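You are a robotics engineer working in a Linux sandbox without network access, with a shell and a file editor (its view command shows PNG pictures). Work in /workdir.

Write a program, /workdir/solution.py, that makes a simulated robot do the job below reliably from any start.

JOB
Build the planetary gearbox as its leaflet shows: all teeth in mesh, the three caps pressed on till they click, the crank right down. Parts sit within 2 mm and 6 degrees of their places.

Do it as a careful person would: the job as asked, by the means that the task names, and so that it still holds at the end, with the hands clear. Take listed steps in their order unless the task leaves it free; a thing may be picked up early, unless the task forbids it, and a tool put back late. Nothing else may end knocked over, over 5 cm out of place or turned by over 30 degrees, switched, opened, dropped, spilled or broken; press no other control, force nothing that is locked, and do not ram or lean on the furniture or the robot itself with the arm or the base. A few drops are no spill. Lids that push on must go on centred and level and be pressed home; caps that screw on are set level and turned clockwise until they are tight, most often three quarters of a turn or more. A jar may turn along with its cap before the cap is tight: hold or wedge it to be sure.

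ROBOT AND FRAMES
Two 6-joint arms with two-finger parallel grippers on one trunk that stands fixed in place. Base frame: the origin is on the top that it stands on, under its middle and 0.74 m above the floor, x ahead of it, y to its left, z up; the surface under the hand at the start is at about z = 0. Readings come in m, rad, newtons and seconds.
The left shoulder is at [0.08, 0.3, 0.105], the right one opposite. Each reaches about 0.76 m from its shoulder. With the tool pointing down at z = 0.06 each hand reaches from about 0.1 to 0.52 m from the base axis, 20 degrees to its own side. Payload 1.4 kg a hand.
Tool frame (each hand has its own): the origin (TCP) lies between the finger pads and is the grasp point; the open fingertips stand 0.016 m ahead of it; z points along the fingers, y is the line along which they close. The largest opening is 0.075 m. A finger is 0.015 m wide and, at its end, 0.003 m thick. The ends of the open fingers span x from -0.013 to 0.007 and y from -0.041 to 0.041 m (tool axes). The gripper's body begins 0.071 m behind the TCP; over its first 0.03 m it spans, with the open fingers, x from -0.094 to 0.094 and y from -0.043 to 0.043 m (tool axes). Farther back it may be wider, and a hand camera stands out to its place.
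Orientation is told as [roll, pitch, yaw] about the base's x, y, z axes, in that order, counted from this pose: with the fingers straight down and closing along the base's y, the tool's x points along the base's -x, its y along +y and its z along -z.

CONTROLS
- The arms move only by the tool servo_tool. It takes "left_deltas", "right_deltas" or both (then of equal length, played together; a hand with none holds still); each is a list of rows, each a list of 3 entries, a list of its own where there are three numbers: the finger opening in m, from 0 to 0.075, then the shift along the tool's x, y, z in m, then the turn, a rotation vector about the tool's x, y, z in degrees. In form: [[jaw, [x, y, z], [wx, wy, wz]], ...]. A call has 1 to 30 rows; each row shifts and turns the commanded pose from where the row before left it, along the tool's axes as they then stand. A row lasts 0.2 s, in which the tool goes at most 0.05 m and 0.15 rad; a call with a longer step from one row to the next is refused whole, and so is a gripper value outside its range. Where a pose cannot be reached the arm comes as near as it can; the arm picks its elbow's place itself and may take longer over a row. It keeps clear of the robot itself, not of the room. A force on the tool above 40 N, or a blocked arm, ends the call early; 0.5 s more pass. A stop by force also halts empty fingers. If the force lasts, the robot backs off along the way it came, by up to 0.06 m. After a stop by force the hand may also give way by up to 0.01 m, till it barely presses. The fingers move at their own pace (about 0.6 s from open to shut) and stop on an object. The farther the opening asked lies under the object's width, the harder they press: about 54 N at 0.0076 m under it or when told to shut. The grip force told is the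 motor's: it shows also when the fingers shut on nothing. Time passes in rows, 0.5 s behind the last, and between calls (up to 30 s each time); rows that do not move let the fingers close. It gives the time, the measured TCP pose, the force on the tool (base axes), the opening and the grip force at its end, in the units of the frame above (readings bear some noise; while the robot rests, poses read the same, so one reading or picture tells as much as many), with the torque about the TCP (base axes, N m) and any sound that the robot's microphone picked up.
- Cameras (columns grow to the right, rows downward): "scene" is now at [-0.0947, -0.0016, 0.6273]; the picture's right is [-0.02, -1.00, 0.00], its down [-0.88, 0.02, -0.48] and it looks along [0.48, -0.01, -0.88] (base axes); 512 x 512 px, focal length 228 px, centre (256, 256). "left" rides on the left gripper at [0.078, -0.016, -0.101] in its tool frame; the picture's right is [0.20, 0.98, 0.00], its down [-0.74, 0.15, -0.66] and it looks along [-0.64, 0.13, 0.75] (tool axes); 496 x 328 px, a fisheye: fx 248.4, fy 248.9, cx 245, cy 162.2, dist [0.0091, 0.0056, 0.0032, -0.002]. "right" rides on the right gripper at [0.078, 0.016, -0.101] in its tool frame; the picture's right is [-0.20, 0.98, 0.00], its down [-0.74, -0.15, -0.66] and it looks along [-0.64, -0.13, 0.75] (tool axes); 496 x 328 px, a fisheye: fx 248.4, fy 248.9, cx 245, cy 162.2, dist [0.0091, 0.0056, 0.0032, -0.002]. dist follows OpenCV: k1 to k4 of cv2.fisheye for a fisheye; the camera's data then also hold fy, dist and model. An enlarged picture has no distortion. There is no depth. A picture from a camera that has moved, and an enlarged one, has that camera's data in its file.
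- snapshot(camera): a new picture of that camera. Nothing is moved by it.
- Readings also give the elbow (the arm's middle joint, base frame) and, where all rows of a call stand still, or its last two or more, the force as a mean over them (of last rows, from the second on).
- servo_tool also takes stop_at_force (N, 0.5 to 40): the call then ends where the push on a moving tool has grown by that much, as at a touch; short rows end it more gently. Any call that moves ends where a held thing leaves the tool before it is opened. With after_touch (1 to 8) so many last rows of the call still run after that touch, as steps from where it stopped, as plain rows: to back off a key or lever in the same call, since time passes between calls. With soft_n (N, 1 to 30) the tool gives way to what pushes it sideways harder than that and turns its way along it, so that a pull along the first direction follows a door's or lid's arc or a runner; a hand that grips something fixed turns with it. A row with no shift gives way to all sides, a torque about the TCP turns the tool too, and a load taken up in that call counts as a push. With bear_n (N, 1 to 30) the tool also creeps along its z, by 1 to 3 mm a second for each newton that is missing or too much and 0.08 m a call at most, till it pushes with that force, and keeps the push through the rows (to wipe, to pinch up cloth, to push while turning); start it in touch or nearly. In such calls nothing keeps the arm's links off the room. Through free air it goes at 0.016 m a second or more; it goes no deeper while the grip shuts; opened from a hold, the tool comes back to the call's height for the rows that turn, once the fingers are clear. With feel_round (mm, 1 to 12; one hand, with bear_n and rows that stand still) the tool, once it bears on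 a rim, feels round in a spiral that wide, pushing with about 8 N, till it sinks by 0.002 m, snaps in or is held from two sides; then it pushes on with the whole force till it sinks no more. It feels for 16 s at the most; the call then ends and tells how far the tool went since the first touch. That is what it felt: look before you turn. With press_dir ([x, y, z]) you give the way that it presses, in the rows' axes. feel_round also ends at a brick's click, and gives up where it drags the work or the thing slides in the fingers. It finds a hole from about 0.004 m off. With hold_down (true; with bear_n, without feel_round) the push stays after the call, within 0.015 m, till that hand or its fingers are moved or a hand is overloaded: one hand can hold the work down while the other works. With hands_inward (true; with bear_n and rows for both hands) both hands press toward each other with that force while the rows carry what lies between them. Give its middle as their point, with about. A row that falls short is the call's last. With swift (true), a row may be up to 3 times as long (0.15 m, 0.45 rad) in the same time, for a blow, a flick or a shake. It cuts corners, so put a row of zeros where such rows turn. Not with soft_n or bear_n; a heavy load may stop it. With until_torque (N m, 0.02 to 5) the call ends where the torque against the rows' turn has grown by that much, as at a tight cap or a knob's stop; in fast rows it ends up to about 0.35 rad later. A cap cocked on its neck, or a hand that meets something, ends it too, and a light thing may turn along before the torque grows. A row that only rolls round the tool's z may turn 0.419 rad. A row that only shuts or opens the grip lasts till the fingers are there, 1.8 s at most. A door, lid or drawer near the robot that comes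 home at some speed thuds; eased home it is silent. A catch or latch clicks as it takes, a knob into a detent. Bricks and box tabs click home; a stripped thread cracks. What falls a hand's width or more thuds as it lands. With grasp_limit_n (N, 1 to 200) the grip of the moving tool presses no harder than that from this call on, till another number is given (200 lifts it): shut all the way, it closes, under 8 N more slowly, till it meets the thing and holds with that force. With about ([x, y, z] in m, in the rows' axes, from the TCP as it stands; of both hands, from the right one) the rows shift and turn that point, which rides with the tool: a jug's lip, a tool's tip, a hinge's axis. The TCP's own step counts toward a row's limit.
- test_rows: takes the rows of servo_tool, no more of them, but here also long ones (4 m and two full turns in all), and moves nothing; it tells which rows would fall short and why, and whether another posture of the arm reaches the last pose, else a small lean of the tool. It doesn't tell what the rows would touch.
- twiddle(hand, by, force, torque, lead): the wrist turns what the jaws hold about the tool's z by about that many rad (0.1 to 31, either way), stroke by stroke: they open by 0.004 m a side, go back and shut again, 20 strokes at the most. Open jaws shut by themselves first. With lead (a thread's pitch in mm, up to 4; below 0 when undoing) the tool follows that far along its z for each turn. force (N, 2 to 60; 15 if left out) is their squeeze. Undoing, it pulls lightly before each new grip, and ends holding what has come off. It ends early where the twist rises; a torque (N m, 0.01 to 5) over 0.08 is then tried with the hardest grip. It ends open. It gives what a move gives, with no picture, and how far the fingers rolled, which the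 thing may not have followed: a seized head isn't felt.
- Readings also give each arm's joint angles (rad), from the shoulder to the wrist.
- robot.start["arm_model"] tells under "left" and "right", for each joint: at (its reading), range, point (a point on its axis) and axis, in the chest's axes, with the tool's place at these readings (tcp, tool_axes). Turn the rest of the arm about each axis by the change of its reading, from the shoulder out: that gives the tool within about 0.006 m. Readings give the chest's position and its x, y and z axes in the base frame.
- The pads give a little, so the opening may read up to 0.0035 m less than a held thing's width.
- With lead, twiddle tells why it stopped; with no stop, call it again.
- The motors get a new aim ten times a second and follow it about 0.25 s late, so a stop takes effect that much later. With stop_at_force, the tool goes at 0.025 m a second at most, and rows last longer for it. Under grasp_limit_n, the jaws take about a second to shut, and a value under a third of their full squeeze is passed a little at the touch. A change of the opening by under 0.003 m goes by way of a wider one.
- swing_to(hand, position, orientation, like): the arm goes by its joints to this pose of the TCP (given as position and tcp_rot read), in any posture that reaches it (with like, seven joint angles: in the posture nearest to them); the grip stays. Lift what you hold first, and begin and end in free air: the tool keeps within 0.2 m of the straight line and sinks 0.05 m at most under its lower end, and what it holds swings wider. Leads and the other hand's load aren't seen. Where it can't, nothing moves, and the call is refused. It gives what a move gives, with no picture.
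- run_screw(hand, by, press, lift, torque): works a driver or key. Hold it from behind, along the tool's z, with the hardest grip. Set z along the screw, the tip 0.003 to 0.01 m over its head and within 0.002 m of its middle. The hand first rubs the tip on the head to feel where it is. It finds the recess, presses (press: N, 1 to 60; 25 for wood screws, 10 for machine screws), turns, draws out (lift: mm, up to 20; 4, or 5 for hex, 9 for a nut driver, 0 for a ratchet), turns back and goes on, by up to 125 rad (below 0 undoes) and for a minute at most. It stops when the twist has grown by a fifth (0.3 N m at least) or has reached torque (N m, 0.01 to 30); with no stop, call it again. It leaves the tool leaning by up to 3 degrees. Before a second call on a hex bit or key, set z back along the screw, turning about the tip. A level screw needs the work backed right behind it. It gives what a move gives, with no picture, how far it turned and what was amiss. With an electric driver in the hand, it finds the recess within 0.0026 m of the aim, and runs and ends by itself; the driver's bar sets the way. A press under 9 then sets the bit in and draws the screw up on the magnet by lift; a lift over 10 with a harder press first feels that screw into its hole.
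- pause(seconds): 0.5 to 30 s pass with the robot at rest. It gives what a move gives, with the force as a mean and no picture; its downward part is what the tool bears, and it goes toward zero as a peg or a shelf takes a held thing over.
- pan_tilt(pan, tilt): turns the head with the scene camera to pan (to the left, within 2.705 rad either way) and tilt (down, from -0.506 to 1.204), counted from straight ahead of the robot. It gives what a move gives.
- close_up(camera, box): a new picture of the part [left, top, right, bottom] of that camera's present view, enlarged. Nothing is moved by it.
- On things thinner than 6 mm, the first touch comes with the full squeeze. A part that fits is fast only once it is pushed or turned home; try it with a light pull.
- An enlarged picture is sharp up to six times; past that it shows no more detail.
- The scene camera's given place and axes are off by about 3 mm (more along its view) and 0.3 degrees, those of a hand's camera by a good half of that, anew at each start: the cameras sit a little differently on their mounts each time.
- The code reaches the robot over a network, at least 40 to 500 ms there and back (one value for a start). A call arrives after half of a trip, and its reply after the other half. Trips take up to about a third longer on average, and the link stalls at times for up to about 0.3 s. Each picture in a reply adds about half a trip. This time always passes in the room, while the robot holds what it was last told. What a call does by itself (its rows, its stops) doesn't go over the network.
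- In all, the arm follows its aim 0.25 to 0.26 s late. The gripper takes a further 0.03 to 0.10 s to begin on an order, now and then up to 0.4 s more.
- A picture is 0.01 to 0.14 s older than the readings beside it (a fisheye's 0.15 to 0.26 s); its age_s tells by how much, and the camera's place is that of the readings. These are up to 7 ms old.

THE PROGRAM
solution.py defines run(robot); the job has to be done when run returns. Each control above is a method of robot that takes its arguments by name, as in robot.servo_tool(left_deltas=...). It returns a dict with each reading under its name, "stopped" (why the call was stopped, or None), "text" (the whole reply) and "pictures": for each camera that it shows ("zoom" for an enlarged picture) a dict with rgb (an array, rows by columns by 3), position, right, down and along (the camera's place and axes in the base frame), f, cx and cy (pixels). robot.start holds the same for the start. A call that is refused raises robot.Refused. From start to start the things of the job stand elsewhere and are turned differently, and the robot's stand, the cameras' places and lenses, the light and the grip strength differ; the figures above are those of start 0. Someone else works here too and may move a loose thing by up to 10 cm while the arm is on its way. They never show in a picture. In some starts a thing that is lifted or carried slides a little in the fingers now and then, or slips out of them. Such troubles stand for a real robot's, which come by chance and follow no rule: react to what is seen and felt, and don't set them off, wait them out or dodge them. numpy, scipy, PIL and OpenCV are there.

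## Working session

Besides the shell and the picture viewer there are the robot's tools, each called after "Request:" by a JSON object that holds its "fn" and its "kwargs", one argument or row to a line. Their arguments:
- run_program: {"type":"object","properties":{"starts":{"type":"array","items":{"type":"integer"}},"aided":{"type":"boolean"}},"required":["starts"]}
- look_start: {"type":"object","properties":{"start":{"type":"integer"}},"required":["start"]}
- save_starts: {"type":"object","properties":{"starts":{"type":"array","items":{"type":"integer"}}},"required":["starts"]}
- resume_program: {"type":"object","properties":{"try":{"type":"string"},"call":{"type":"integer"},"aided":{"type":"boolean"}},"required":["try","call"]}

Start 0 reads:
time: 0.0
left_position: [0.3965, 0.2954, 0.1083]
left_tcp_rot: [-0.009, 0.016, 0.003]
left_wrist_force: [0.7, -0.6, -0.6]
left_torque: [0.03, -0.04, -0.01]
left_finger_gap: 0.075
left_finger_force: 0.0
left_joint angles: [0.009, 0.438, 0.0, 1.356, 1.363, 1.562, 0.01]
left_elbow: [0.1919, 0.299, 0.3439]
right_position: [0.3986, -0.2952, 0.1234]
right_tcp_rot: [0.007, 0.011, -0.002]
right_wrist_force: [0.3, 1.1, -0.8]
right_torque: [0.0, -0.01, 0.03]
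right_finger_gap: 0.075
right_finger_force: 0.1
right_joint angles: [0.009, 0.443, 0.0, 1.288, 1.419, 1.564, 0.01]
right_elbow: [0.1931, -0.2991, 0.343]
chest position: [-0.0001, -0.0001, 0.1049]
chest axes: [[1.0, 0.0, 0.0], [0.0, 1.0, 0.0], [0.0, 0.0, 1.0]]
head pan, tilt: [-0.024, 1.066]
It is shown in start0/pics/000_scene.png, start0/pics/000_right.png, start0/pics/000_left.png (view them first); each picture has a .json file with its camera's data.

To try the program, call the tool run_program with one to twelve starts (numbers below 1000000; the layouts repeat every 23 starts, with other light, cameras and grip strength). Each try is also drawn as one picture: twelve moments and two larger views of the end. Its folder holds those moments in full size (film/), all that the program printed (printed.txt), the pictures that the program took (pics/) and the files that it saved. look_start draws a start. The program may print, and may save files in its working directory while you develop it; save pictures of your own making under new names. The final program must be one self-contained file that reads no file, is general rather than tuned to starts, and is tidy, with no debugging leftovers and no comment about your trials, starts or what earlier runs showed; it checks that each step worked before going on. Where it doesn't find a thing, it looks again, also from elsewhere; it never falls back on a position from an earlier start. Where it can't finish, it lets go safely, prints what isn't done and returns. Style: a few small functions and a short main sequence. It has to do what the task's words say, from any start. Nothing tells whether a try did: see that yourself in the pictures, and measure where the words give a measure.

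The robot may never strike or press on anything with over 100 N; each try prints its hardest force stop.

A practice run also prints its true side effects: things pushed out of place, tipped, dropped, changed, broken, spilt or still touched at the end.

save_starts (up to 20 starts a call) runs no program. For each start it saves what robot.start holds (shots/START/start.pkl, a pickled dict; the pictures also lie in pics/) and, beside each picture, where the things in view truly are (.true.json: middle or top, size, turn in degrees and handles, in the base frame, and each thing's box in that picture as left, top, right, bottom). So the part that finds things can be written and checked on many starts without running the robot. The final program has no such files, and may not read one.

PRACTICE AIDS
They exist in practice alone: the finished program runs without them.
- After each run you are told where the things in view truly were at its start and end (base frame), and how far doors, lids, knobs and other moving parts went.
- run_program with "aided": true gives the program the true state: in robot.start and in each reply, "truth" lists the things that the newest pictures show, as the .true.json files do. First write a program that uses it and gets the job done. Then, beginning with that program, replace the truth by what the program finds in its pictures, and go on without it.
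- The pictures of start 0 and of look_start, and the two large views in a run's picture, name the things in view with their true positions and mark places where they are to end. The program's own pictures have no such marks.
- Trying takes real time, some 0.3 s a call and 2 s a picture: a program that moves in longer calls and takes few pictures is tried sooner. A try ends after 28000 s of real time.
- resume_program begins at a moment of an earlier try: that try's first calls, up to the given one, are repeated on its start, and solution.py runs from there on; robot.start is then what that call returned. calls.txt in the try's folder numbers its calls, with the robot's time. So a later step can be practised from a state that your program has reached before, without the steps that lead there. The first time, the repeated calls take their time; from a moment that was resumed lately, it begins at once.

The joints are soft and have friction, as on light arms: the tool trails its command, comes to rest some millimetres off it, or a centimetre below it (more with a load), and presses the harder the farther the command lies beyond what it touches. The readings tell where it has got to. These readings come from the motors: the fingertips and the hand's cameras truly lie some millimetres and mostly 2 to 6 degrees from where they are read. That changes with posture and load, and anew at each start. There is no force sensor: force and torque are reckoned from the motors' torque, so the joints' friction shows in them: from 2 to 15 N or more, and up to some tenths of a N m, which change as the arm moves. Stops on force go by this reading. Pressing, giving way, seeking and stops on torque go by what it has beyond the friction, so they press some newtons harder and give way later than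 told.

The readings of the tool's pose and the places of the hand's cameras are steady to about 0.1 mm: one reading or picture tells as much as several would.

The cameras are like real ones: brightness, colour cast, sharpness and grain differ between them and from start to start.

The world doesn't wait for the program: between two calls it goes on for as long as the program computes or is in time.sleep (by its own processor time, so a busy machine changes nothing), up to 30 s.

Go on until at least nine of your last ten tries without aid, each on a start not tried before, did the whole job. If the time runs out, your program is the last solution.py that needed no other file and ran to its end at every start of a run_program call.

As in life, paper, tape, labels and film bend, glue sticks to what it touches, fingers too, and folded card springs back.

```bash
cd /workdir; ls -laR . | head -50; cat start0/pics/*.json; nproc; free -g; python3 -c "import cv2, scipy, numpy; print(cv2.__version__, scipy.__version__, numpy.__version__)"; pip list 2>/dev/null
```

```text
.:
total 16
drwxr-xr-x  4 agent agent 4096 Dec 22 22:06 .
drwxr-xr-x 22 root  root  4096 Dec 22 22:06 ..
drwxr-xr-x  2 agent agent 4096 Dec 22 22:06 pics
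drwxr-xr-x  3 agent agent 4096 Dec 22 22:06 start0

./pics:
total 8
drwxr-xr-x 2 agent agent 4096 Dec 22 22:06 .
drwxr-xr-x 4 agent agent 4096 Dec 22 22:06 ..

./start0:
total 12
drwxr-xr-x 3 agent agent 4096 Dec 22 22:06 .
drwxr-xr-x 4 agent agent 4096 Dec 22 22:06 ..
drwxr-xr-x 2 agent agent 4096 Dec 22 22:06 pics

./start0/pics:
total 872
drwxr-xr-x 2 agent agent   4096 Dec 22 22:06 .
drwxr-xr-x 3 agent agent   4096 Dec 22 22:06 ..
-rw-r--r-- 1 agent agent    271 Jan  1  1970 000_left.json
-rw-r--r-- 1 agent agent 270396 Jan  1  1970 000_left.png
-rw-r--r-- 1 agent agent    274 Jan  1  1970 000_right.json
-rw-r--r-- 1 agent agent 228320 Jan  1  1970 000_right.png
-rw-r--r-- 1 agent agent    200 Jan  1  1970 000_scene.json
-rw-r--r-- 1 agent agent 365152 Jan  1  1970 000_scene.png
{"position": [0.3213, 0.279, 0.211], "right": [-0.2051, 0.9787, -0.0066], "down": [0.7475, 0.161, 0.6444], "along": [0.6318, 0.1272, -0.7646], "f": 248.4, "cx": 245.0, "cy": 162.2, "fy": 248.9, "dist": [0.0091, 0.0056, 0.0032, -0.002], "model": "fisheye", "age_s": 0.232}{"position": [0.3224, -0.2791, 0.2261], "right": [0.2052, 0.9787, 0.0046], "down": [0.7441, -0.159, 0.6488], "along": [0.6358, -0.1297, -0.7609], "f": 248.4, "cx": 245.0, "cy": 162.2, "fy": 248.9, "dist": [0.0091, 0.0056, 0.0032, -0.002], "model": "fisheye", "age_s": 0.218}{"position": [-0.0947, -0.0016, 0.6273], "right": [-0.0244, -0.9997, 0.0], "down": [-0.8751, 0.0214, -0.4834], "along": [0.4833, -0.0118, -0.8754], "f": 228.3, "cx": 256.0, "cy": 256.0, "age_s": 0.03}2
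               total        used        free      shared  buff/cache   available
Mem:               3           0           3           0           0           3
Swap:              0           0           0
4.12.0 1.16.1 2.3.5
```

View /workdir/start0/pics/000_scene.png

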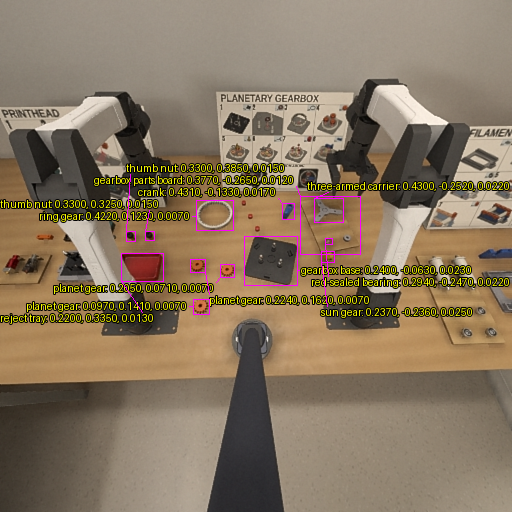

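View /workdir/start0/pics/000_right.png

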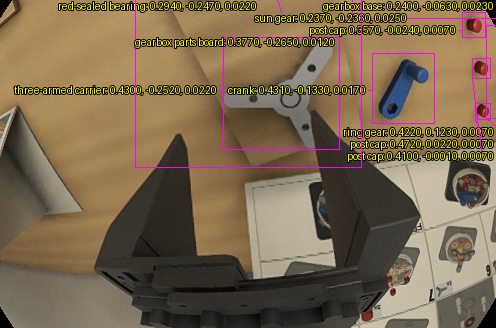

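View /workdir/start0/pics/000_left.png

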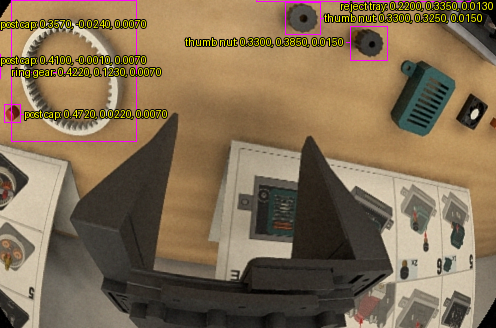

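```bash
cd /workdir; cat > solution.py <<'EOF'
import numpy as np
def run(robot):
    print(robot.start.keys())
    print(robot.start['text'])
    print(robot.start['arm_model'])
    print([m for m in dir(robot) if not m.startswith('_')])
    for box in ([210,85,360,205],[212,88,292,168],[280,88,360,168],[212,130,292,210],[280,130,360,210],[230,220,315,305],[180,240,265,325],[290,185,375,270],[185,170,270,255]):
        r=robot.close_up(camera='scene',box=box)
        print(r.keys(), r['text'], {k:(v if k!='rgb' else v.shape) for k,v in r['pictures']['zoom'].items()})
EOF
```

```text
(no output)
```

Request:
{"fn": "run_program", "kwargs": {
  "starts": [0],
  "aided": true
}}

```text
start 0: the program ran to its end; ended at 4 s after 9 calls; force stops 0; side effects: none; picture: runs/001_start0/film.png
truly, at the start (base frame, m): gearbox base middle [0.24, -0.063, 0.023], turned -105.0 degrees; red-sealed bearing middle [0.294, -0.247, 0.022], turned -79.0 degrees; ring gear middle [0.422, 0.123, 0.007], turned -81.0 degrees; planet gear middle [0.205, 0.071, 0.007], turned -161.0 degrees; planet gear middle [0.224, 0.162, 0.007], turned -74.0 degrees; planet gear middle [0.097, 0.141, 0.007], turned 34.0 degrees; sun gear middle [0.237, -0.236, 0.025], turned -102.0 degrees; three-armed carrier middle [0.43, -0.252, 0.022], turned -71.0 degrees; crank middle [0.431, -0.133, 0.017], turned 154.0 degrees; post cap middle [0.357, -0.024, 0.007], turned -100.0 degrees; post cap middle [0.472, 0.022, 0.007], turned 52.0 degrees; post cap middle [0.41, -0.001, 0.007], turned -124.0 degrees; thumb nut middle [0.33, 0.325, 0.015], turned -90.0 degrees; gearbox parts board middle [0.377, -0.265, 0.012], turned -79.0 degrees; thumb nut middle [0.33, 0.385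, 0.015], turned -90.0 degrees; reject tray middle [0.22, 0.335, 0.013], turned -90.0 degrees
truly, at the end (base frame, m): gearbox base middle [0.24, -0.063, 0.023], turned -105.0 degrees; red-sealed bearing middle [0.294, -0.247, 0.022], turned -79.0 degrees; ring gear middle [0.422, 0.123, 0.007], turned -81.0 degrees; planet gear middle [0.205, 0.071, 0.007], turned -161.0 degrees; planet gear middle [0.224, 0.162, 0.007], turned -74.0 degrees; planet gear middle [0.097, 0.141, 0.007], turned 34.0 degrees; sun gear middle [0.237, -0.236, 0.025], turned -102.0 degrees; three-armed carrier middle [0.43, -0.252, 0.022], turned -71.0 degrees; crank middle [0.431, -0.133, 0.017], turned 154.0 degrees; post cap middle [0.357, -0.024, 0.007], turned -100.0 degrees; post cap middle [0.472, 0.022, 0.007], turned 52.0 degrees; post cap middle [0.41, -0.001, 0.007], turned -124.0 degrees; thumb nut middle [0.33, 0.325, 0.015], turned -90.0 degrees; gearbox parts board middle [0.377, -0.265, 0.012], turned -79.0 degrees; thumb nut middle [0.33, 0.385, 0.015], turned -90.0 degrees; reject tray middle [0.22, 0.335, 0.013], turned -90.0 degrees
3.6, 'cy': 1075.2, 'age_s': 0.034, 'rgb': (512, 512, 3)}
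dict_keys(['stopped', 'text', '6.40 times; it has an f, cx and cy of its own', 'truth', 'pictures']) 6.40 times; it has an f, cx and cy of its own {'position': array([-0.0947, -0.0016,  0.6273]), 'right': array([-0.0244, -0.9997,  0.    ]), 'down': array([-0.8751,  0.0214, -0.4834]), 'along': array([ 0.4833, -0.0118, -0.8754]), 'f': 1461.2, 'cx': 281.6, 'cy': 806.4, 'age_s': 0.051, 'rgb': (512, 512, 3)}
dict_keys(['stopped', 'text', '6.40 times; it has an f, cx and cy of its own', 'truth', 'pictures']) 6.40 times; it has an f, cx and cy of its own {'position': array([-0.0947, -0.0016,  0.6273]), 'right': array([-0.0244, -0.9997,  0.    ]), 'down': array([-0.8751,  0.0214, -0.4834]), 'along': array([ 0.4833, -0.0118, -0.8754]), 'f': 1461.2, 'cx': -153.6, 'cy': 806.4, 'age_s': 0.018, 'rgb': (512, 512, 3)}
dict_keys(['stopped', 'text', '6.02 times; it has an f, cx and cy of its own', 'truth', 'pictures']) 6.02 times; it has an f, cx and cy of its own {'position': array([-0.0947, -0.0016,  0.6273]), 'right': array([-0.0244, -0.9997,  0.    ]), 'down': array([-0.8751,  0.0214, -0.4834]), 'along': array([ 0.4833, -0.0118, -0.8754]), 'f': 1375.2, 'cx': 156.6, 'cy': 216.8, 'age_s': 0.045, 'rgb': (512, 512, 3)}
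dict_keys(['stopped', 'text', '6.02 times; it has an f, cx and cy of its own', 'truth', 'pictures']) 6.02 times; it has an f, cx and cy of its own {'position': array([-0.0947, -0.0016,  0.6273]), 'right': array([-0.0244, -0.9997,  0.    ]), 'down': array([-0.8751,  0.0214, -0.4834]), 'along': array([ 0.4833, -0.0118, -0.8754]), 'f': 1375.2, 'cx': 457.8, 'cy': 96.4, 'age_s': 0.022, 'rgb': (512, 512, 3)}
dict_keys(['stopped', 'text', '6.02 times; it has an f, cx and cy of its own', 'truth', 'pictures']) 6.02 times; it has an f, cx and cy of its own {'position': array([-0.0947, -0.0016,  0.6273]), 'right': array([-0.0244, -0.9997,  0.    ]), 'down': array([-0.8751,  0.0214, -0.4834]), 'along': array([ 0.4833, -0.0118, -0.8754]), 'f': 1375.2, 'cx': -204.8, 'cy': 427.7, 'age_s': 0.046, 'rgb': (512, 512, 3)}
dict_keys(['stopped', 'text', '6.02 times; it has an f, cx and cy of its own', 'truth', 'pictures']) 6.02 times; it has an f, cx and cy of its own {'position': array([-0.0947, -0.0016,  0.6273]), 'right': array([-0.0244, -0.9997,  0.    ]), 'down': array([-0.8751,  0.0214, -0.4834]), 'along': array([ 0.4833, -0.0118, -0.8754]), 'f': 1375.2, 'cx': 427.7, 'cy': 518.0, 'age_s': 0.036, 'rgb': (512, 512, 3)}
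```

Request:
{"fn": "save_starts", "kwargs": {
  "starts": [0,1,2,3,4,5,6,7,8,9,10,11]
}}

```text
shots/0: start.pkl, pics/000_scene.true.json, pics/000_right.true.json, pics/000_left.true.json
shots/1: start.pkl, pics/000_scene.true.json, pics/000_right.true.json, pics/000_left.true.json
shots/2: start.pkl, pics/000_scene.true.json, pics/000_right.true.json, pics/000_left.true.json
shots/3: start.pkl, pics/000_scene.true.json, pics/000_right.true.json, pics/000_left.true.json
shots/4: start.pkl, pics/000_scene.true.json, pics/000_right.true.json, pics/000_left.true.json
shots/5: start.pkl, pics/000_scene.true.json, pics/000_right.true.json, pics/000_left.true.json
shots/6: start.pkl, pics/000_scene.true.json, pics/000_right.true.json, pics/000_left.true.json
shots/7: start.pkl, pics/000_scene.true.json, pics/000_right.true.json, pics/000_left.true.json
shots/8: start.pkl, pics/000_scene.true.json, pics/000_right.true.json, pics/000_left.true.json
shots/9: start.pkl, pics/000_scene.true.json, pics/000_right.true.json, pics/000_left.true.json
shots/10: start.pkl, pics/000_scene.true.json, pics/000_right.true.json, pics/000_left.true.json
shots/11: start.pkl, pics/000_scene.true.json, pics/000_right.true.json, pics/000_left.true.json
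```

```bash
cd /workdir; ls -R runs/001_start0; head -c 7000 runs/001_start0/printed.txt; cat runs/001_start0/calls.txt; python3 -c "
import json
d=json.load(open('shots/0/pics/000_scene.true.json'))
print(type(d))
for x in (d if isinstance(d,list) else d.items()): print(x)"
```

```text
runs/001_start0:
calls.txt
film
film.png
pics
printed.txt
solution.py

runs/001_start0/film:
00_0s.png
01_0s.png
02_0s.png
03_0s.png
04_0s.png
05_0s.png
06_4s.png
07_4s.png
08_4s.png
09_4s.png
10_4s.png
11_4s.png

runs/001_start0/pics:
000_left.json
000_left.png
000_right.json
000_right.png
000_scene.json
000_scene.png
001_zoom.json
001_zoom.png
002_zoom.json
002_zoom.png
003_zoom.json
003_zoom.png
004_zoom.json
004_zoom.png
005_zoom.json
005_zoom.png
006_zoom.json
006_zoom.png
007_zoom.json
007_zoom.png
008_zoom.json
008_zoom.png
009_zoom.json
009_zoom.png
dict_keys(['stopped', 'text', 'time', 'left_position', 'left_tcp_rot', 'left_wrist_force', 'left_torque', 'left_finger_gap', 'left_finger_force', 'left_joint angles', 'left_elbow', 'right_position', 'right_tcp_rot', 'right_wrist_force', 'right_torque', 'right_finger_gap', 'right_finger_force', 'right_joint angles', 'right_elbow', 'chest position', 'chest axes', 'head pan, tilt', 'truth', 'pictures', 'arm_model'])
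time: 0.0
left_position: [0.3965, 0.2954, 0.1083]
left_tcp_rot: [-0.009, 0.016, 0.003]
left_wrist_force: [0.7, -0.6, -0.6]
left_torque: [0.03, -0.04, -0.01]
left_finger_gap: 0.075
left_finger_force: 0.0
left_joint angles: [0.009, 0.438, 0.0, 1.356, 1.363, 1.562, 0.01]
left_elbow: [0.1919, 0.299, 0.3439]
right_position: [0.3986, -0.2952, 0.1234]
right_tcp_rot: [0.007, 0.011, -0.002]
right_wrist_force: [0.3, 1.1, -0.8]
right_torque: [0.0, -0.01, 0.03]
right_finger_gap: 0.075
right_finger_force: 0.1
right_joint angles: [0.009, 0.443, 0.0, 1.288, 1.419, 1.564, 0.01]
right_elbow: [0.1931, -0.2991, 0.343]
chest position: [-0.0001, -0.0001, 0.1049]
chest axes: [[1.0, 0.0, 0.0], [0.0, 1.0, 0.0], [0.0, 0.0, 1.0]]
head pan, tilt: [-0.024, 1.066]
{'left': {'at': [0.00855, 0.43878, 0.0, 1.35595, 1.36258, 1.56207, 0.01117], 'range': [[-2.58309, 3.01942], [-1.53589, 2.05949], [0.0, 0.0], [0.03491, 3.05433], [-1.53589, 1.53589], [0.03491, 3.10669], [-2.05949, 2.05949]], 'point': [[0.06, 0.3, -0.0409], [0.08, 0.2998, 0.0], [0.08, 0.2998, 0.0], [0.1922, 0.2988, 0.239], [0.4444, 0.2967, 0.2431], [0.4827, 0.2964, 0.1685], [0.4426, 0.2964, 0.1338]], 'axis': [[0.0, 0.0, -1.0], [0.0086, 1.0, 0.0], [0.0, 0.0, 0.0], [0.0086, 1.0, 0.0], [0.0086, 1.0, 0.0], [0.9998, -0.0086, -0.0158], [0.0158, 0.0086, 0.9998]], 'slides': [False, False, False, False, False, False, False], 'tcp': [0.3966, 0.2952, 0.0035], 'tool_axes': [[-0.9999, -0.0027, 0.0159], [-0.0028, 1.0, -0.0086], [-0.0158, -0.0086, -0.9998]]}, 'right': {'at': [0.00925, 0.44401, 0.0, 1.28823, 1.41965, 1.56312, 0.01082], 'range': [[-2.58309, 3.01942], [-1.53589, 2.05949], [0.0, 0.0], [0.03491, 3.05433], [-1.53589, 1.53589], [0.03491, 3.10669], [-2.05949, 2.05949]], 'point': [[0.06, -0.3, -0.0409], [0.08, -0.2998, 0.0], [0.08, -0.2998, 0.0], [0.1934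, -0.2987, 0.2384], [0.4448, -0.2964, 0.2583], [0.4836, -0.2961, 0.1839], [0.4437, -0.2962, 0.149]], 'axis': [[0.0, 0.0, 1.0], [-0.0092, 1.0, 0.0], [0.0, 0.0, 0.0], [-0.0092, 1.0, 0.0], [-0.0092, 1.0, 0.0], [-0.9999, -0.0092, 0.0102], [-0.0103, 0.0077, -0.9999]], 'slides': [False, False, False, False, False, False, False], 'tcp': [0.3984, -0.2951, 0.0185], 'tool_axes': [[-0.9999, 0.0017, 0.0103], [0.0017, 1.0, 0.0076], [-0.0103, 0.0077, -0.9999]]}}
['Refused', 'start']
dict_keys(['stopped', 'text', '3.41 times; it has an f, cx and cy of its own', 'truth', 'pictures']) 3.41 times; it has an f, cx and cy of its own {'position': array([-0.0947, -0.0016,  0.6273]), 'right': array([-0.0244, -0.9997,  0.    ]), 'down': array([-0.8751,  0.0214, -0.4834]), 'along': array([ 0.4833, -0.0118, -0.8754]), 'f': 779.3, 'cx': 157.0, 'cy': 634.9, 'age_s': 0.044, 'rgb': (512, 512, 3)}
dict_keys(['stopped', 'text', '6.40 times; it has an f, cx and cy of its own', 'truth', 'pictures']) 6.40 times; it has an f, cx and cy of its own {'position': array([-0.0947, -0.0016,  0.6273]), 'right': array([-0.0244, -0.9997,  0.    ]), 'down': array([-0.8751,  0.0214, -0.4834]), 'along': array([ 0.4833, -0.0118, -0.8754]), 'f': 1461.2, 'cx': 281.6, 'cy': 1075.2, 'age_s': 0.034, 'rgb': (512, 512, 3)}
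dict_keys(['stopped', 'text', '6.40 times; it has an f, cx and cy of its own', 'truth', 'pictures']) 6.40 times; it has an f, cx and cy of its own {'position': array([-0.0947, -0.0016,  0.6273]), 'right': array([-0.0244, -0.9997,  0.    ]), 'down': array([-0.8751,  0.0214, -0.4834]), 'along': array([ 0.4833, -0.0118, -0.8754]), 'f': 1461.2, 'cx': -153.6, 'cy': 1075.2, 'age_s': 0.034, 'rgb': (512, 512, 3)}
dict_keys(['stopped', 'text', '6.40 times; it has an f, cx and cy of its own', 'truth', 'pictures']) 6.40 times; it has an f, cx and cy of its own {'position': array([-0.0947, -0.0016,  0.6273]), 'right': array([-0.0244, -0.9997,  0.    ]), 'down': array([-0.8751,  0.0214, -0.4834]), 'along': array([ 0.4833, -0.0118, -0.8754]), 'f': 1461.2, 'cx': 281.6, 'cy': 806.4, 'age_s': 0.051, 'rgb': (512, 512, 3)}
dict_keys(['stopped', 'text', '6.40 times; it has an f, cx and cy of its own', 'truth', 'pictures']) 6.40 times; it has an f, cx and cy of its own {'position': array([-0.0947, -0.0016,  0.6273]), 'right': array([-0.0244, -0.9997,  0.    ]), 'down': array([-0.8751,  0.0214, -0.4834]), 'along': array([ 0.4833, -0.0118, -0.8754]), 'f': 1461.2, 'cx': -153.6, 'cy': 806.4, 'age_s': 0.018, 'rgb': (512, 512, 3)}
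dict_keys(['stopped', 'text', '6.02 times; it has an f, cx and cy of its own', 'truth', 'pictures']) 6.02 times; it has an f, cx and cy of its own {'position': array([-0.0947, -0.0016,  0.6273]), 'right': array([-0.0244, -0.9997,  0.    ]), 'down': array([-0.8751,  0.0214, -0.4834]), 'along': array([ 0.4833, -0.0118, -0.8754]), 'f': 1375.2, 'cx': 156.6, 'cy': 216.8, 'age_s': 0.045, 'rgb': (512, 512, 3)}
dict_keys(['stopped', 'text', '6.02 times; it has an f, cx and cy of its own', 'truth', 'pictures']) 6.02 times; it has an f, cx and cy of its own {'position': array([-0.0947, -0.0016,  0.6273]), 'right': array([-0.0244, -0.9997,  0.    ]), 'down': array([-0.8751,  0.0214, -0.4834]), 'along': array([ 0.4833, -0.0118, -0.8754]), 'f': 1375.2, 'cx': 457.8, 'cy': 96.4, 'age_s': 0.022, 'rgb': (512, 512, 3)}
dict_keys(['stopped', 'text', '6.02 times; it has an f, cx and cy of its own', 'truth', 'pictures']) 6.02 times; it has an f, cx and cy of its own {'position': array([-0.0947, -0.0016,  0.6273]), 'right': array([-0.0244, -0.9997,  0.    ]), 'down': array([-0.8751,  0.0214, -0.4834]), 'along': array([ 0.4833, -0.0118, -0.8754]), 'f': 1375.2, 'cx': -204.8, 'cy': 427.7, 'age_s': 0.046, 'rgb': (512, 512, 3)}
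dict_keys(['stopped', 'text', '6.02 times; it has an f, cx and cy of its own', 'truth', 'pictures']) 6.02 times; it has an f, cx and cy of its own {'position': array([-0.0947, -0.0016,  0.6273]), 'right': array([-0.0244, -0.9997,  0.    ]), 'down': array([-0.8751,  0.0214, -0.4834]), 'along': array([ 0.4833, -0.0118, -0.8754]), 'f': 1375.2, 'cx': 427.7, 'cy': 518.0, 'age_s': 0.036, 'rgb': (512, 512, 3)}
1 0.2 s close_up
2 0.7 s close_up
3 1.1 s close_up
4 1.5 s close_up
5 1.9 s close_up
6 2.4 s close_up
7 2.8 s close_up
8 3.2 s close_up
9 3.6 s close_up
<class 'dict'>
('time_s', 0.0)
('things', [{'name': 'gearbox base', 'centre': [0.24, -0.063, 0.023], 'size': [0.144, 0.144, 0.045], 'yaw': -105.0, 'tilt': 0, 'foot_top_z': [0.0, 0.045], 'box': [244, 236, 297, 285]}, {'name': 'red-sealed bearing', 'centre': [0.294, -0.247, 0.022], 'size': [0.022, 0.022, 0.007], 'yaw': -79.0, 'tilt': 0, 'foot_top_z': [0.018, 0.025], 'box': [325, 238, 332, 244]}, {'name': 'ring gear', 'centre': [0.422, 0.123, 0.007], 'size': [0.124, 0.124, 0.014], 'yaw': -81.0, 'tilt': 0, 'foot_top_z': [0.0, 0.014], 'box': [196, 200, 233, 230]}, {'name': 'planet gear', 'centre': [0.205, 0.071, 0.007], 'size': [0.042, 0.042, 0.014], 'yaw': -161.0, 'tilt': 0, 'foot_top_z': [0.0, 0.014], 'box': [220, 264, 234, 277]}, {'name': 'planet gear', 'centre': [0.224, 0.162, 0.007], 'size': [0.042, 0.042, 0.014], 'yaw': -74.0, 'tilt': 0, 'foot_top_z': [0.0, 0.014], 'box': [190, 259, 205, 272]}, {'name': 'planet gear', 'centre': [0.097, 0.141, 0.007], 'size': [0.042, 0.042, 0.014], 'yaw': 34.0, 'tilt': 0, 'foot_top_z': [0.0, 0.014], 'box': [193, 299, 209, 314]}, {'name': 'sun gear', 'centre': [0.237, -0.236, 0.025], 'size': [0.034, 0.034, 0.054], 'yaw': -102.0, 'tilt': 28, 'foot_top_z': [-0.008, 0.059], 'box': [321, 251,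 334, 262]}, {'name': 'three-armed carrier', 'centre': [0.43, -0.252, 0.022], 'size': [0.108, 0.096, 0.005], 'yaw': -71.0, 'tilt': 0, 'foot_top_z': [0.019, 0.024], 'box': [314, 198, 343, 222]}, {'name': 'crank', 'centre': [0.431, -0.133, 0.017], 'size': [0.07, 0.026, 0.033], 'yaw': 154.0, 'tilt': 0, 'foot_top_z': [0.0, 0.033], 'box': [282, 203, 294, 219]}, {'name': 'post cap', 'centre': [0.357, -0.024, 0.007], 'size': [0.016, 0.016, 0.013], 'yaw': -100.0, 'tilt': 0, 'foot_top_z': [0.0, 0.013]}, {'name': 'post cap', 'centre': [0.472, 0.022, 0.007], 'size': [0.016, 0.016, 0.013], 'yaw': 52.0, 'tilt': 0, 'foot_top_z': [0.0, 0.013]}, {'name': 'post cap', 'centre': [0.41, -0.001, 0.007], 'size': [0.016, 0.016, 0.013], 'yaw': -124.0, 'tilt': 0, 'foot_top_z': [0.0, 0.013]}, {'name': 'thumb nut', 'centre': [0.33, 0.325, 0.015], 'size': [0.022, 0.022, 0.029], 'yaw': -90.0, 'tilt': 0, 'foot_top_z': [0.0, 0.029], 'box': [145, 231, 154, 240]}, {'name': 'gearbox parts board', 'centre': [0.377, -0.265, 0.012], 'size': [0.13, 0.22, 0.024], 'yaw': -79.0, 'tilt': 0, 'foot_top_z': [0.0, 0.024], 'box': [300, 196, 360, 254]}, {'name': 'thumb nut', 'centre': [0.33, 0.385, 0.015], 'size': [0.022, 0.022, 0.029], 'yaw': -90.0, 'tilt': 0, 'foot_top_z': [0.0, 0.029], 'box': [126, 231, 135, 241]}, {'name': 'reject tray', 'centre': [0.22, 0.335, 0.013], 'size': [0.12, 0.085, 0.025], 'yaw': -90.0, 'tilt': 0, 'foot_top_z': [0.0, 0.025], 'box': [121, 253, 163, 281]}])
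```

View /workdir/runs/001_start0/film.png

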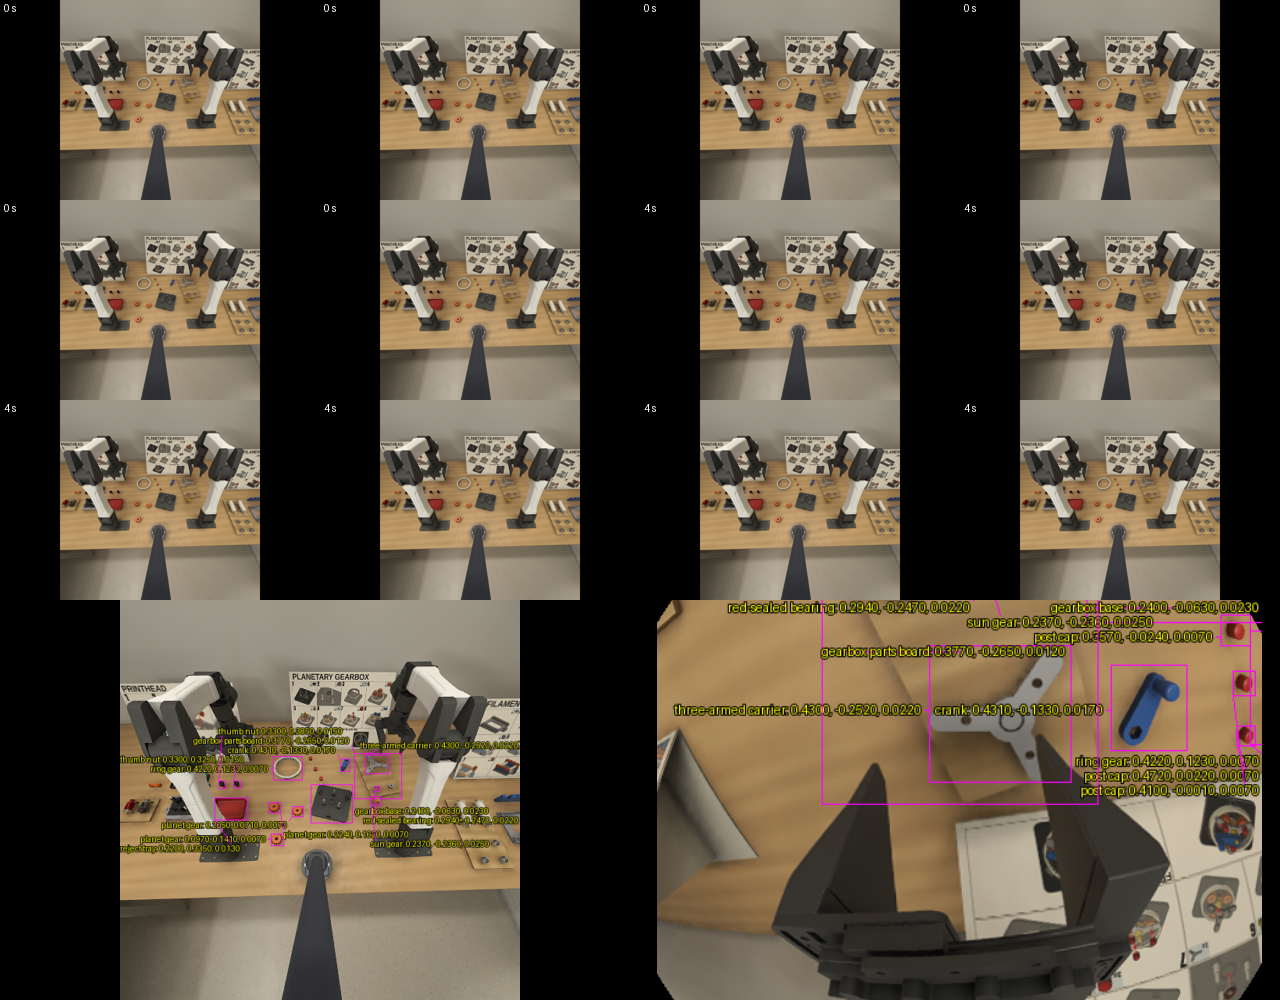

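```bash
cd /workdir; mkdir -p tools tmp; cat > tools/mont.py <<'EOF'
import sys
from PIL import Image, ImageDraw
def mont(out, files, cols=2, scale=1.0):
    ims=[Image.open(f).convert('RGB') for f in files]
    ims=[i.resize((int(i.width*scale),int(i.height*scale)),Image.LANCZOS) for i in ims]
    w=max(i.width for i in ims);h=max(i.height for i in ims)
    rows=(len(ims)+cols-1)//cols
    M=Image.new('RGB',(w*cols,h*rows))
    for k,i in enumerate(ims):
        M.paste(i,((k%cols)*w,(k//cols)*h))
        ImageDraw.Draw(M).text(((k%cols)*w+3,(k//cols)*h+3),'/'.join(files[k].split('/')[-3::2]),fill=(255,255,0))
    M.save(out)
if __name__=='__main__':
    mont(sys.argv[1],sys.argv[4:],int(sys.argv[2]),float(sys.argv[3]))
EOF
python3 tools/mont.py tmp/a.png 2 1 runs/001_start0/pics/00[2-5]_zoom.png; python3 tools/mont.py tmp/b.png 2 1 runs/001_start0/pics/00[6-9]_zoom.png
```

```text
(no output)
```

View /workdir/tmp/a.png

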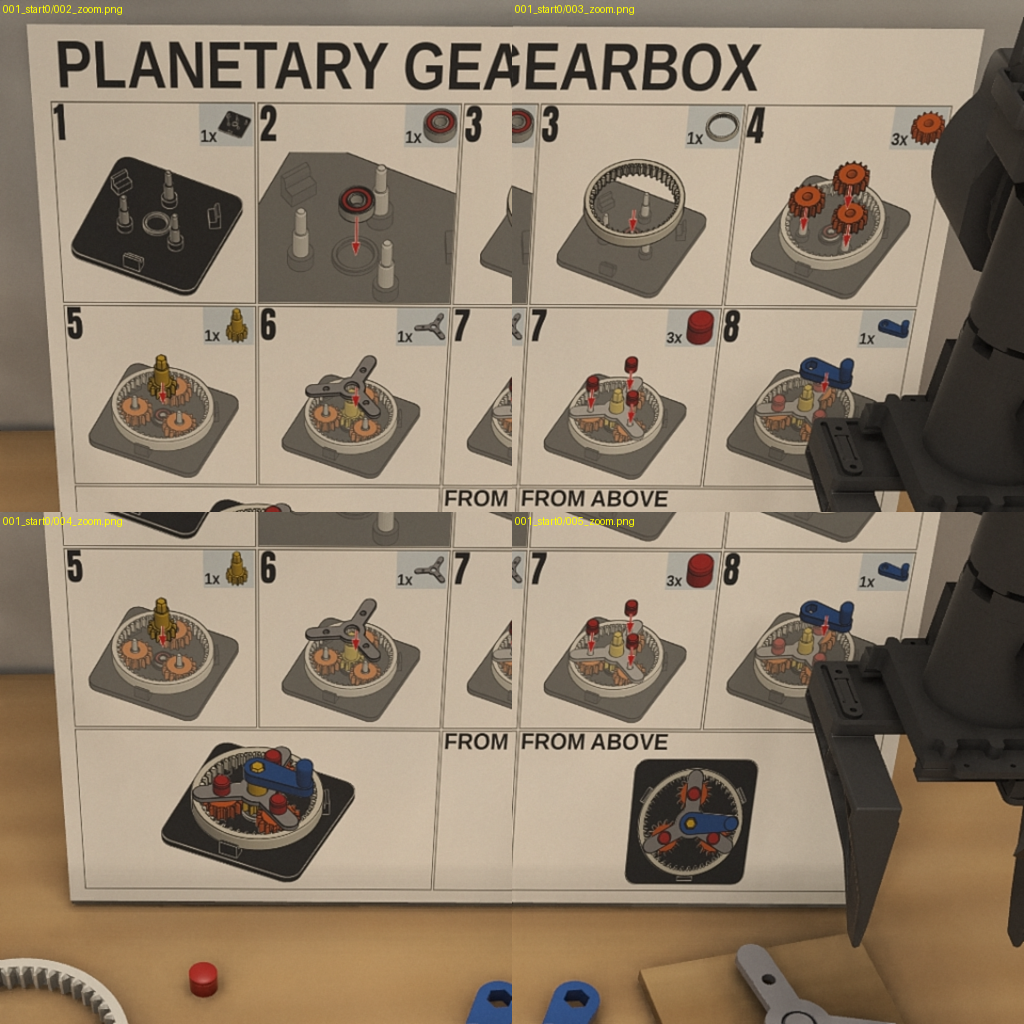

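View /workdir/tmp/b.png

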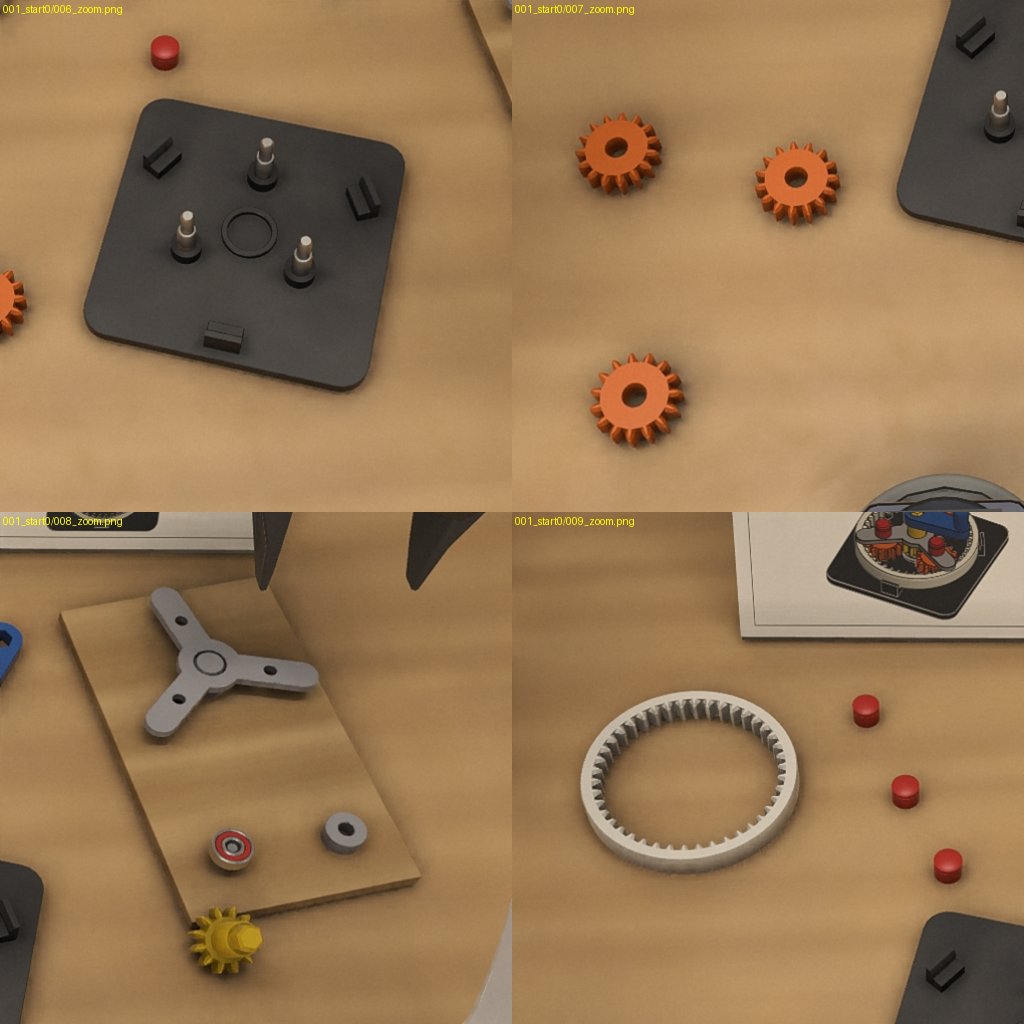

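```bash
cd /workdir; python3 -c "
import json
for s in range(12):
    d=json.load(open(f'shots/{s}/pics/000_scene.true.json'))
    print('start',s)
    print('  '+'; '.join(f\"{t['name'].split()[0] if t['name'].split()[0]!='gearbox' else t['name'].split()[-1]} {t['centre']} y{t['yaw']:.0f} t{t['tilt']}\" for t in d['things'] if t['name'] not in('thumb nut',)))
"; python3 tools/mont.py tmp/a.png 3 1 shots/{1,2,3,4,5,6}/pics/000_scene.png
```

```text
start 0
  base [0.24, -0.063, 0.023] y-105 t0; red-sealed [0.294, -0.247, 0.022] y-79 t0; ring [0.422, 0.123, 0.007] y-81 t0; planet [0.205, 0.071, 0.007] y-161 t0; planet [0.224, 0.162, 0.007] y-74 t0; planet [0.097, 0.141, 0.007] y34 t0; sun [0.237, -0.236, 0.025] y-102 t28; three-armed [0.43, -0.252, 0.022] y-71 t0; crank [0.431, -0.133, 0.017] y154 t0; post [0.357, -0.024, 0.007] y-100 t0; post [0.472, 0.022, 0.007] y52 t0; post [0.41, -0.001, 0.007] y-124 t0; board [0.377, -0.265, 0.012] y-79 t0; reject [0.22, 0.335, 0.013] y-90 t0
start 1
  base [0.163, 0.026, 0.023] y-141 t0; red-sealed [0.241, -0.19, 0.022] y-70 t0; ring [0.389, 0.295, 0.007] y170 t0; planet [0.306, 0.146, 0.007] y-101 t0; planet [0.135, 0.204, 0.007] y-135 t0; planet [0.25, 0.326, 0.007] y32 t0; sun [0.153, -0.187, 0.027] y149 t0; three-armed [0.377, -0.176, 0.022] y-62 t0; crank [0.313, 0.032, 0.017] y-44 t0; post [0.442, 0.165, 0.007] y-170 t0; post [0.457, -0.016, 0.007] y87 t0; post [0.413, -0.043, 0.007] y-125 t0; board [0.326, -0.196, 0.012] y-70 t0; reject [0.22, 0.435, 0.013] y-90 t0
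start 2
  base [0.26, -0.273, 0.023] y-59 t0; red-sealed [0.227, -0.426, 0.022] y-90 t0; ring [0.384, -0.021, 0.007] y-67 t0; planet [0.185, -0.133, 0.007] y-76 t0; planet [0.238, -0.028, 0.007] y-71 t0; planet [0.127, -0.003, 0.007] y4 t0; sun [0.282, -0.568, 0.027] y57 t0; three-armed [0.36, -0.458, 0.022] y-82 t0; crank [0.397, -0.303, 0.017] y95 t0; post [0.443, -0.197, 0.007] y124 t0; post [0.405, -0.211, 0.007] y63 t0; post [0.357, -0.141, 0.007] y148 t0; slatted [0.36, 0.285, 0.01] y-90 t0; cooling [0.345, 0.385, 0.005] y-90 t0; printhead [0.559, 0.31, 0.133] y-90 t0
start 3
  base [0.29, -0.26, 0.023] y-90 t0; ring [0.396, -0.059, 0.007] y-80 t0; planet [0.176, -0.144, 0.007] y-31 t0; planet [0.273, -0.074, 0.007] y-45 t0; planet [0.125, -0.068, 0.007] y-149 t0; sun [0.184, -0.553, 0.014] y-35 t109; three-armed [0.292, -0.428, 0.022] y-87 t0; crank [0.436, -0.368, 0.017] y-74 t0; post [0.466, -0.288, 0.007] y3 t0; post [0.427, -0.202, 0.007] y-18 t0; post [0.421, -0.289, 0.007] y-94 t0; slatted [0.36, 0.285, 0.01] y-90 t0; cooling [0.345, 0.385, 0.005] y-90 t0; printhead [0.559, 0.31, 0.133] y-90 t0
start 4
  base [0.264, -0.268, 0.023] y-87 t0; red-sealed [0.235, -0.455, 0.022] y-82 t0; ring [0.34, -0.034, 0.007] y91 t0; planet [0.129, -0.208, 0.007] y77 t0; planet [0.234, -0.092, 0.007] y108 t0; planet [0.177, 0.014, 0.007] y-173 t0; sun [0.297, -0.606, 0.014] y10 t107; three-armed [0.371, -0.469, 0.022] y-74 t0; crank [0.431, -0.364, 0.017] y-10 t0; post [0.439, -0.297, 0.007] y-28 t0; post [0.449, -0.193, 0.007] y-112 t0; post [0.424, -0.129, 0.007] y159 t0; slatted [0.36, 0.285, 0.01] y-90 t0; cooling [0.345, 0.385, 0.005] y-90 t0; printhead [0.559, 0.31, 0.133] y-90 t0
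start 5
  base [0.189, 0.026, 0.023] y-51 t0; red-sealed [0.241, -0.147, 0.022] y-91 t0; ring [0.373, 0.242, 0.007] y-75 t0; planet [0.18, 0.174, 0.007] y-80 t0; planet [0.255, 0.192, 0.007] y-80 t0; planet [0.201, 0.284, 0.007] y105 t0; sun [0.133, -0.161, 0.027] y-15 t0; three-armed [0.373, -0.181, 0.022] y-83 t0; crank [0.345, 0.069, 0.017] y-119 t0; post [0.358, 0.139, 0.007] y-144 t0; post [0.41, 0.086, 0.007] y108 t0; post [0.382, -0.061, 0.007] y-110 t0; board [0.318, -0.182, 0.012] y-91 t0; reject [0.22, 0.435, 0.013] y-90 t0
start 6
  base [0.303, -0.224, 0.023] y-84 t0; red-sealed [0.231, -0.427, 0.022] y-85 t0; ring [0.384, -0.032, 0.007] y-84 t0; planet [0.169, -0.211, 0.007] y107 t0; planet [0.213, -0.056, 0.007] y-18 t0; planet [0.101, -0.091, 0.007] y9 t0; sun [0.155, -0.485, 0.027] y-27 t0; three-armed [0.366, -0.447, 0.022] y-77 t0; crank [0.471, -0.374, 0.017] y-84 t0; post [0.456, -0.125, 0.007] y172 t0; post [0.423, -0.208, 0.007] y68 t0; post [0.415, -0.157, 0.007] y-86 t0; slatted [0.36, 0.285, 0.01] y-90 t0; cooling [0.345, 0.385, 0.005] y-90 t0; printhead [0.559, 0.31, 0.133] y-90 t0
start 7
  base [0.266, -0.242, 0.023] y-89 t0; red-sealed [0.191, -0.428, 0.022] y-84 t0; ring [0.385, -0.048, 0.007] y18 t0; planet [0.152, -0.084, 0.007] y-161 t0; planet [0.127, -0.163, 0.007] y-149 t0; planet [0.257, -0.047, 0.007] y-51 t0; sun [0.257, -0.57, 0.027] y35 t0; three-armed [0.326, -0.448, 0.022] y-76 t0; crank [0.424, -0.315, 0.017] y-43 t0; post [0.445, -0.157, 0.007] y-106 t0; post [0.387, -0.236, 0.007] y132 t0; post [0.439, -0.225, 0.007] y146 t0; slatted [0.36, 0.285, 0.01] y-90 t0; cooling [0.345, 0.385, 0.005] y-90 t0; printhead [0.559, 0.31, 0.133] y-90 t0
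start 8
  base [0.293, -0.231, 0.023] y0 t0; red-sealed [0.155, -0.449, 0.022] y-94 t0; ring [0.398, -0.06, 0.007] y28 t0; planet [0.147, -0.167, 0.007] y97 t0; planet [0.232, -0.098, 0.007] y106 t0; planet [0.147, -0.036, 0.007] y63 t0; sun [0.346, -0.356, 0.027] y153 t0; three-armed [0.286, -0.489, 0.022] y-86 t0; crank [0.445, -0.37, 0.017] y-174 t0; post [0.476, -0.314, 0.007] y-28 t0; post [0.451, -0.228, 0.007] y-69 t0; post [0.413, -0.295, 0.007] y41 t0; slatted [0.36, 0.285, 0.01] y-90 t0; cooling [0.345, 0.385, 0.005] y-90 t0; printhead [0.559, 0.31, 0.133] y-90 t0
start 9
  base [0.146, -0.124, 0.023] y-78 t0; red-sealed [0.166, -0.265, 0.022] y-97 t0; ring [0.33, 0.091, 0.007] y-106 t0; planet [0.19, 0.052, 0.007] y-108 t0; planet [0.21, 0.131, 0.007] y-161 t0; planet [0.022, 0.099, 0.007] y67 t0; sun [0.24, -0.425, 0.027] y-116 t0; three-armed [0.294, -0.312, 0.022] y-89 t0; crank [0.319, -0.176, 0.017] y177 t0; post [0.262, -0.133, 0.007] y-103 t0; post [0.208, -0.013, 0.007] y-103 t0; post [0.375, -0.028, 0.007] y-112 t0; board [0.24, -0.308, 0.012] y-97 t0; slatted [0.31, 0.435, 0.01] y-90 t0
start 10
  base [0.232, 0.044, 0.023] y-34 t0; red-sealed [0.224, -0.18, 0.022] y-86 t0; ring [0.357, 0.237, 0.007] y-85 t0; planet [0.166, 0.195, 0.007] y168 t0; planet [0.23, 0.287, 0.007] y-85 t0; planet [0.365, 0.34, 0.007] y89 t0; sun [0.256, -0.356, 0.014] y30 t109; three-armed [0.359, -0.204, 0.022] y-78 t0; crank [0.411, -0.055, 0.017] y38 t0; post [0.464, 0.027, 0.007] y124 t0; post [0.367, 0.023, 0.007] y151 t0; post [0.39, 0.104, 0.007] y-112 t0; board [0.304, -0.209, 0.012] y-86 t0; reject [0.22, 0.435, 0.013] y-90 t0
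start 11
  base [0.264, -0.193, 0.023] y-99 t0; red-sealed [0.227, -0.326, 0.022] y-90 t0; ring [0.409, 0.042, 0.007] y-166 t0; planet [0.105, -0.155, 0.007] y-75 t0; planet [0.174, -0.029, 0.007] y127 t0; planet [0.271, 0.077, 0.007] y17 t0; sun [0.348, -0.455, 0.027] y61 t0; three-armed [0.36, -0.358, 0.022] y-82 t0; crank [0.408, -0.233, 0.017] y-48 t0; post [0.374, -0.141, 0.007] y72 t0; post [0.479, -0.101, 0.007] y77 t0; post [0.434, -0.165, 0.007] y28 t0; slatted [0.36, 0.385, 0.01] y-90 t0; board [0.305, -0.36, 0.012] y-90 t0
```

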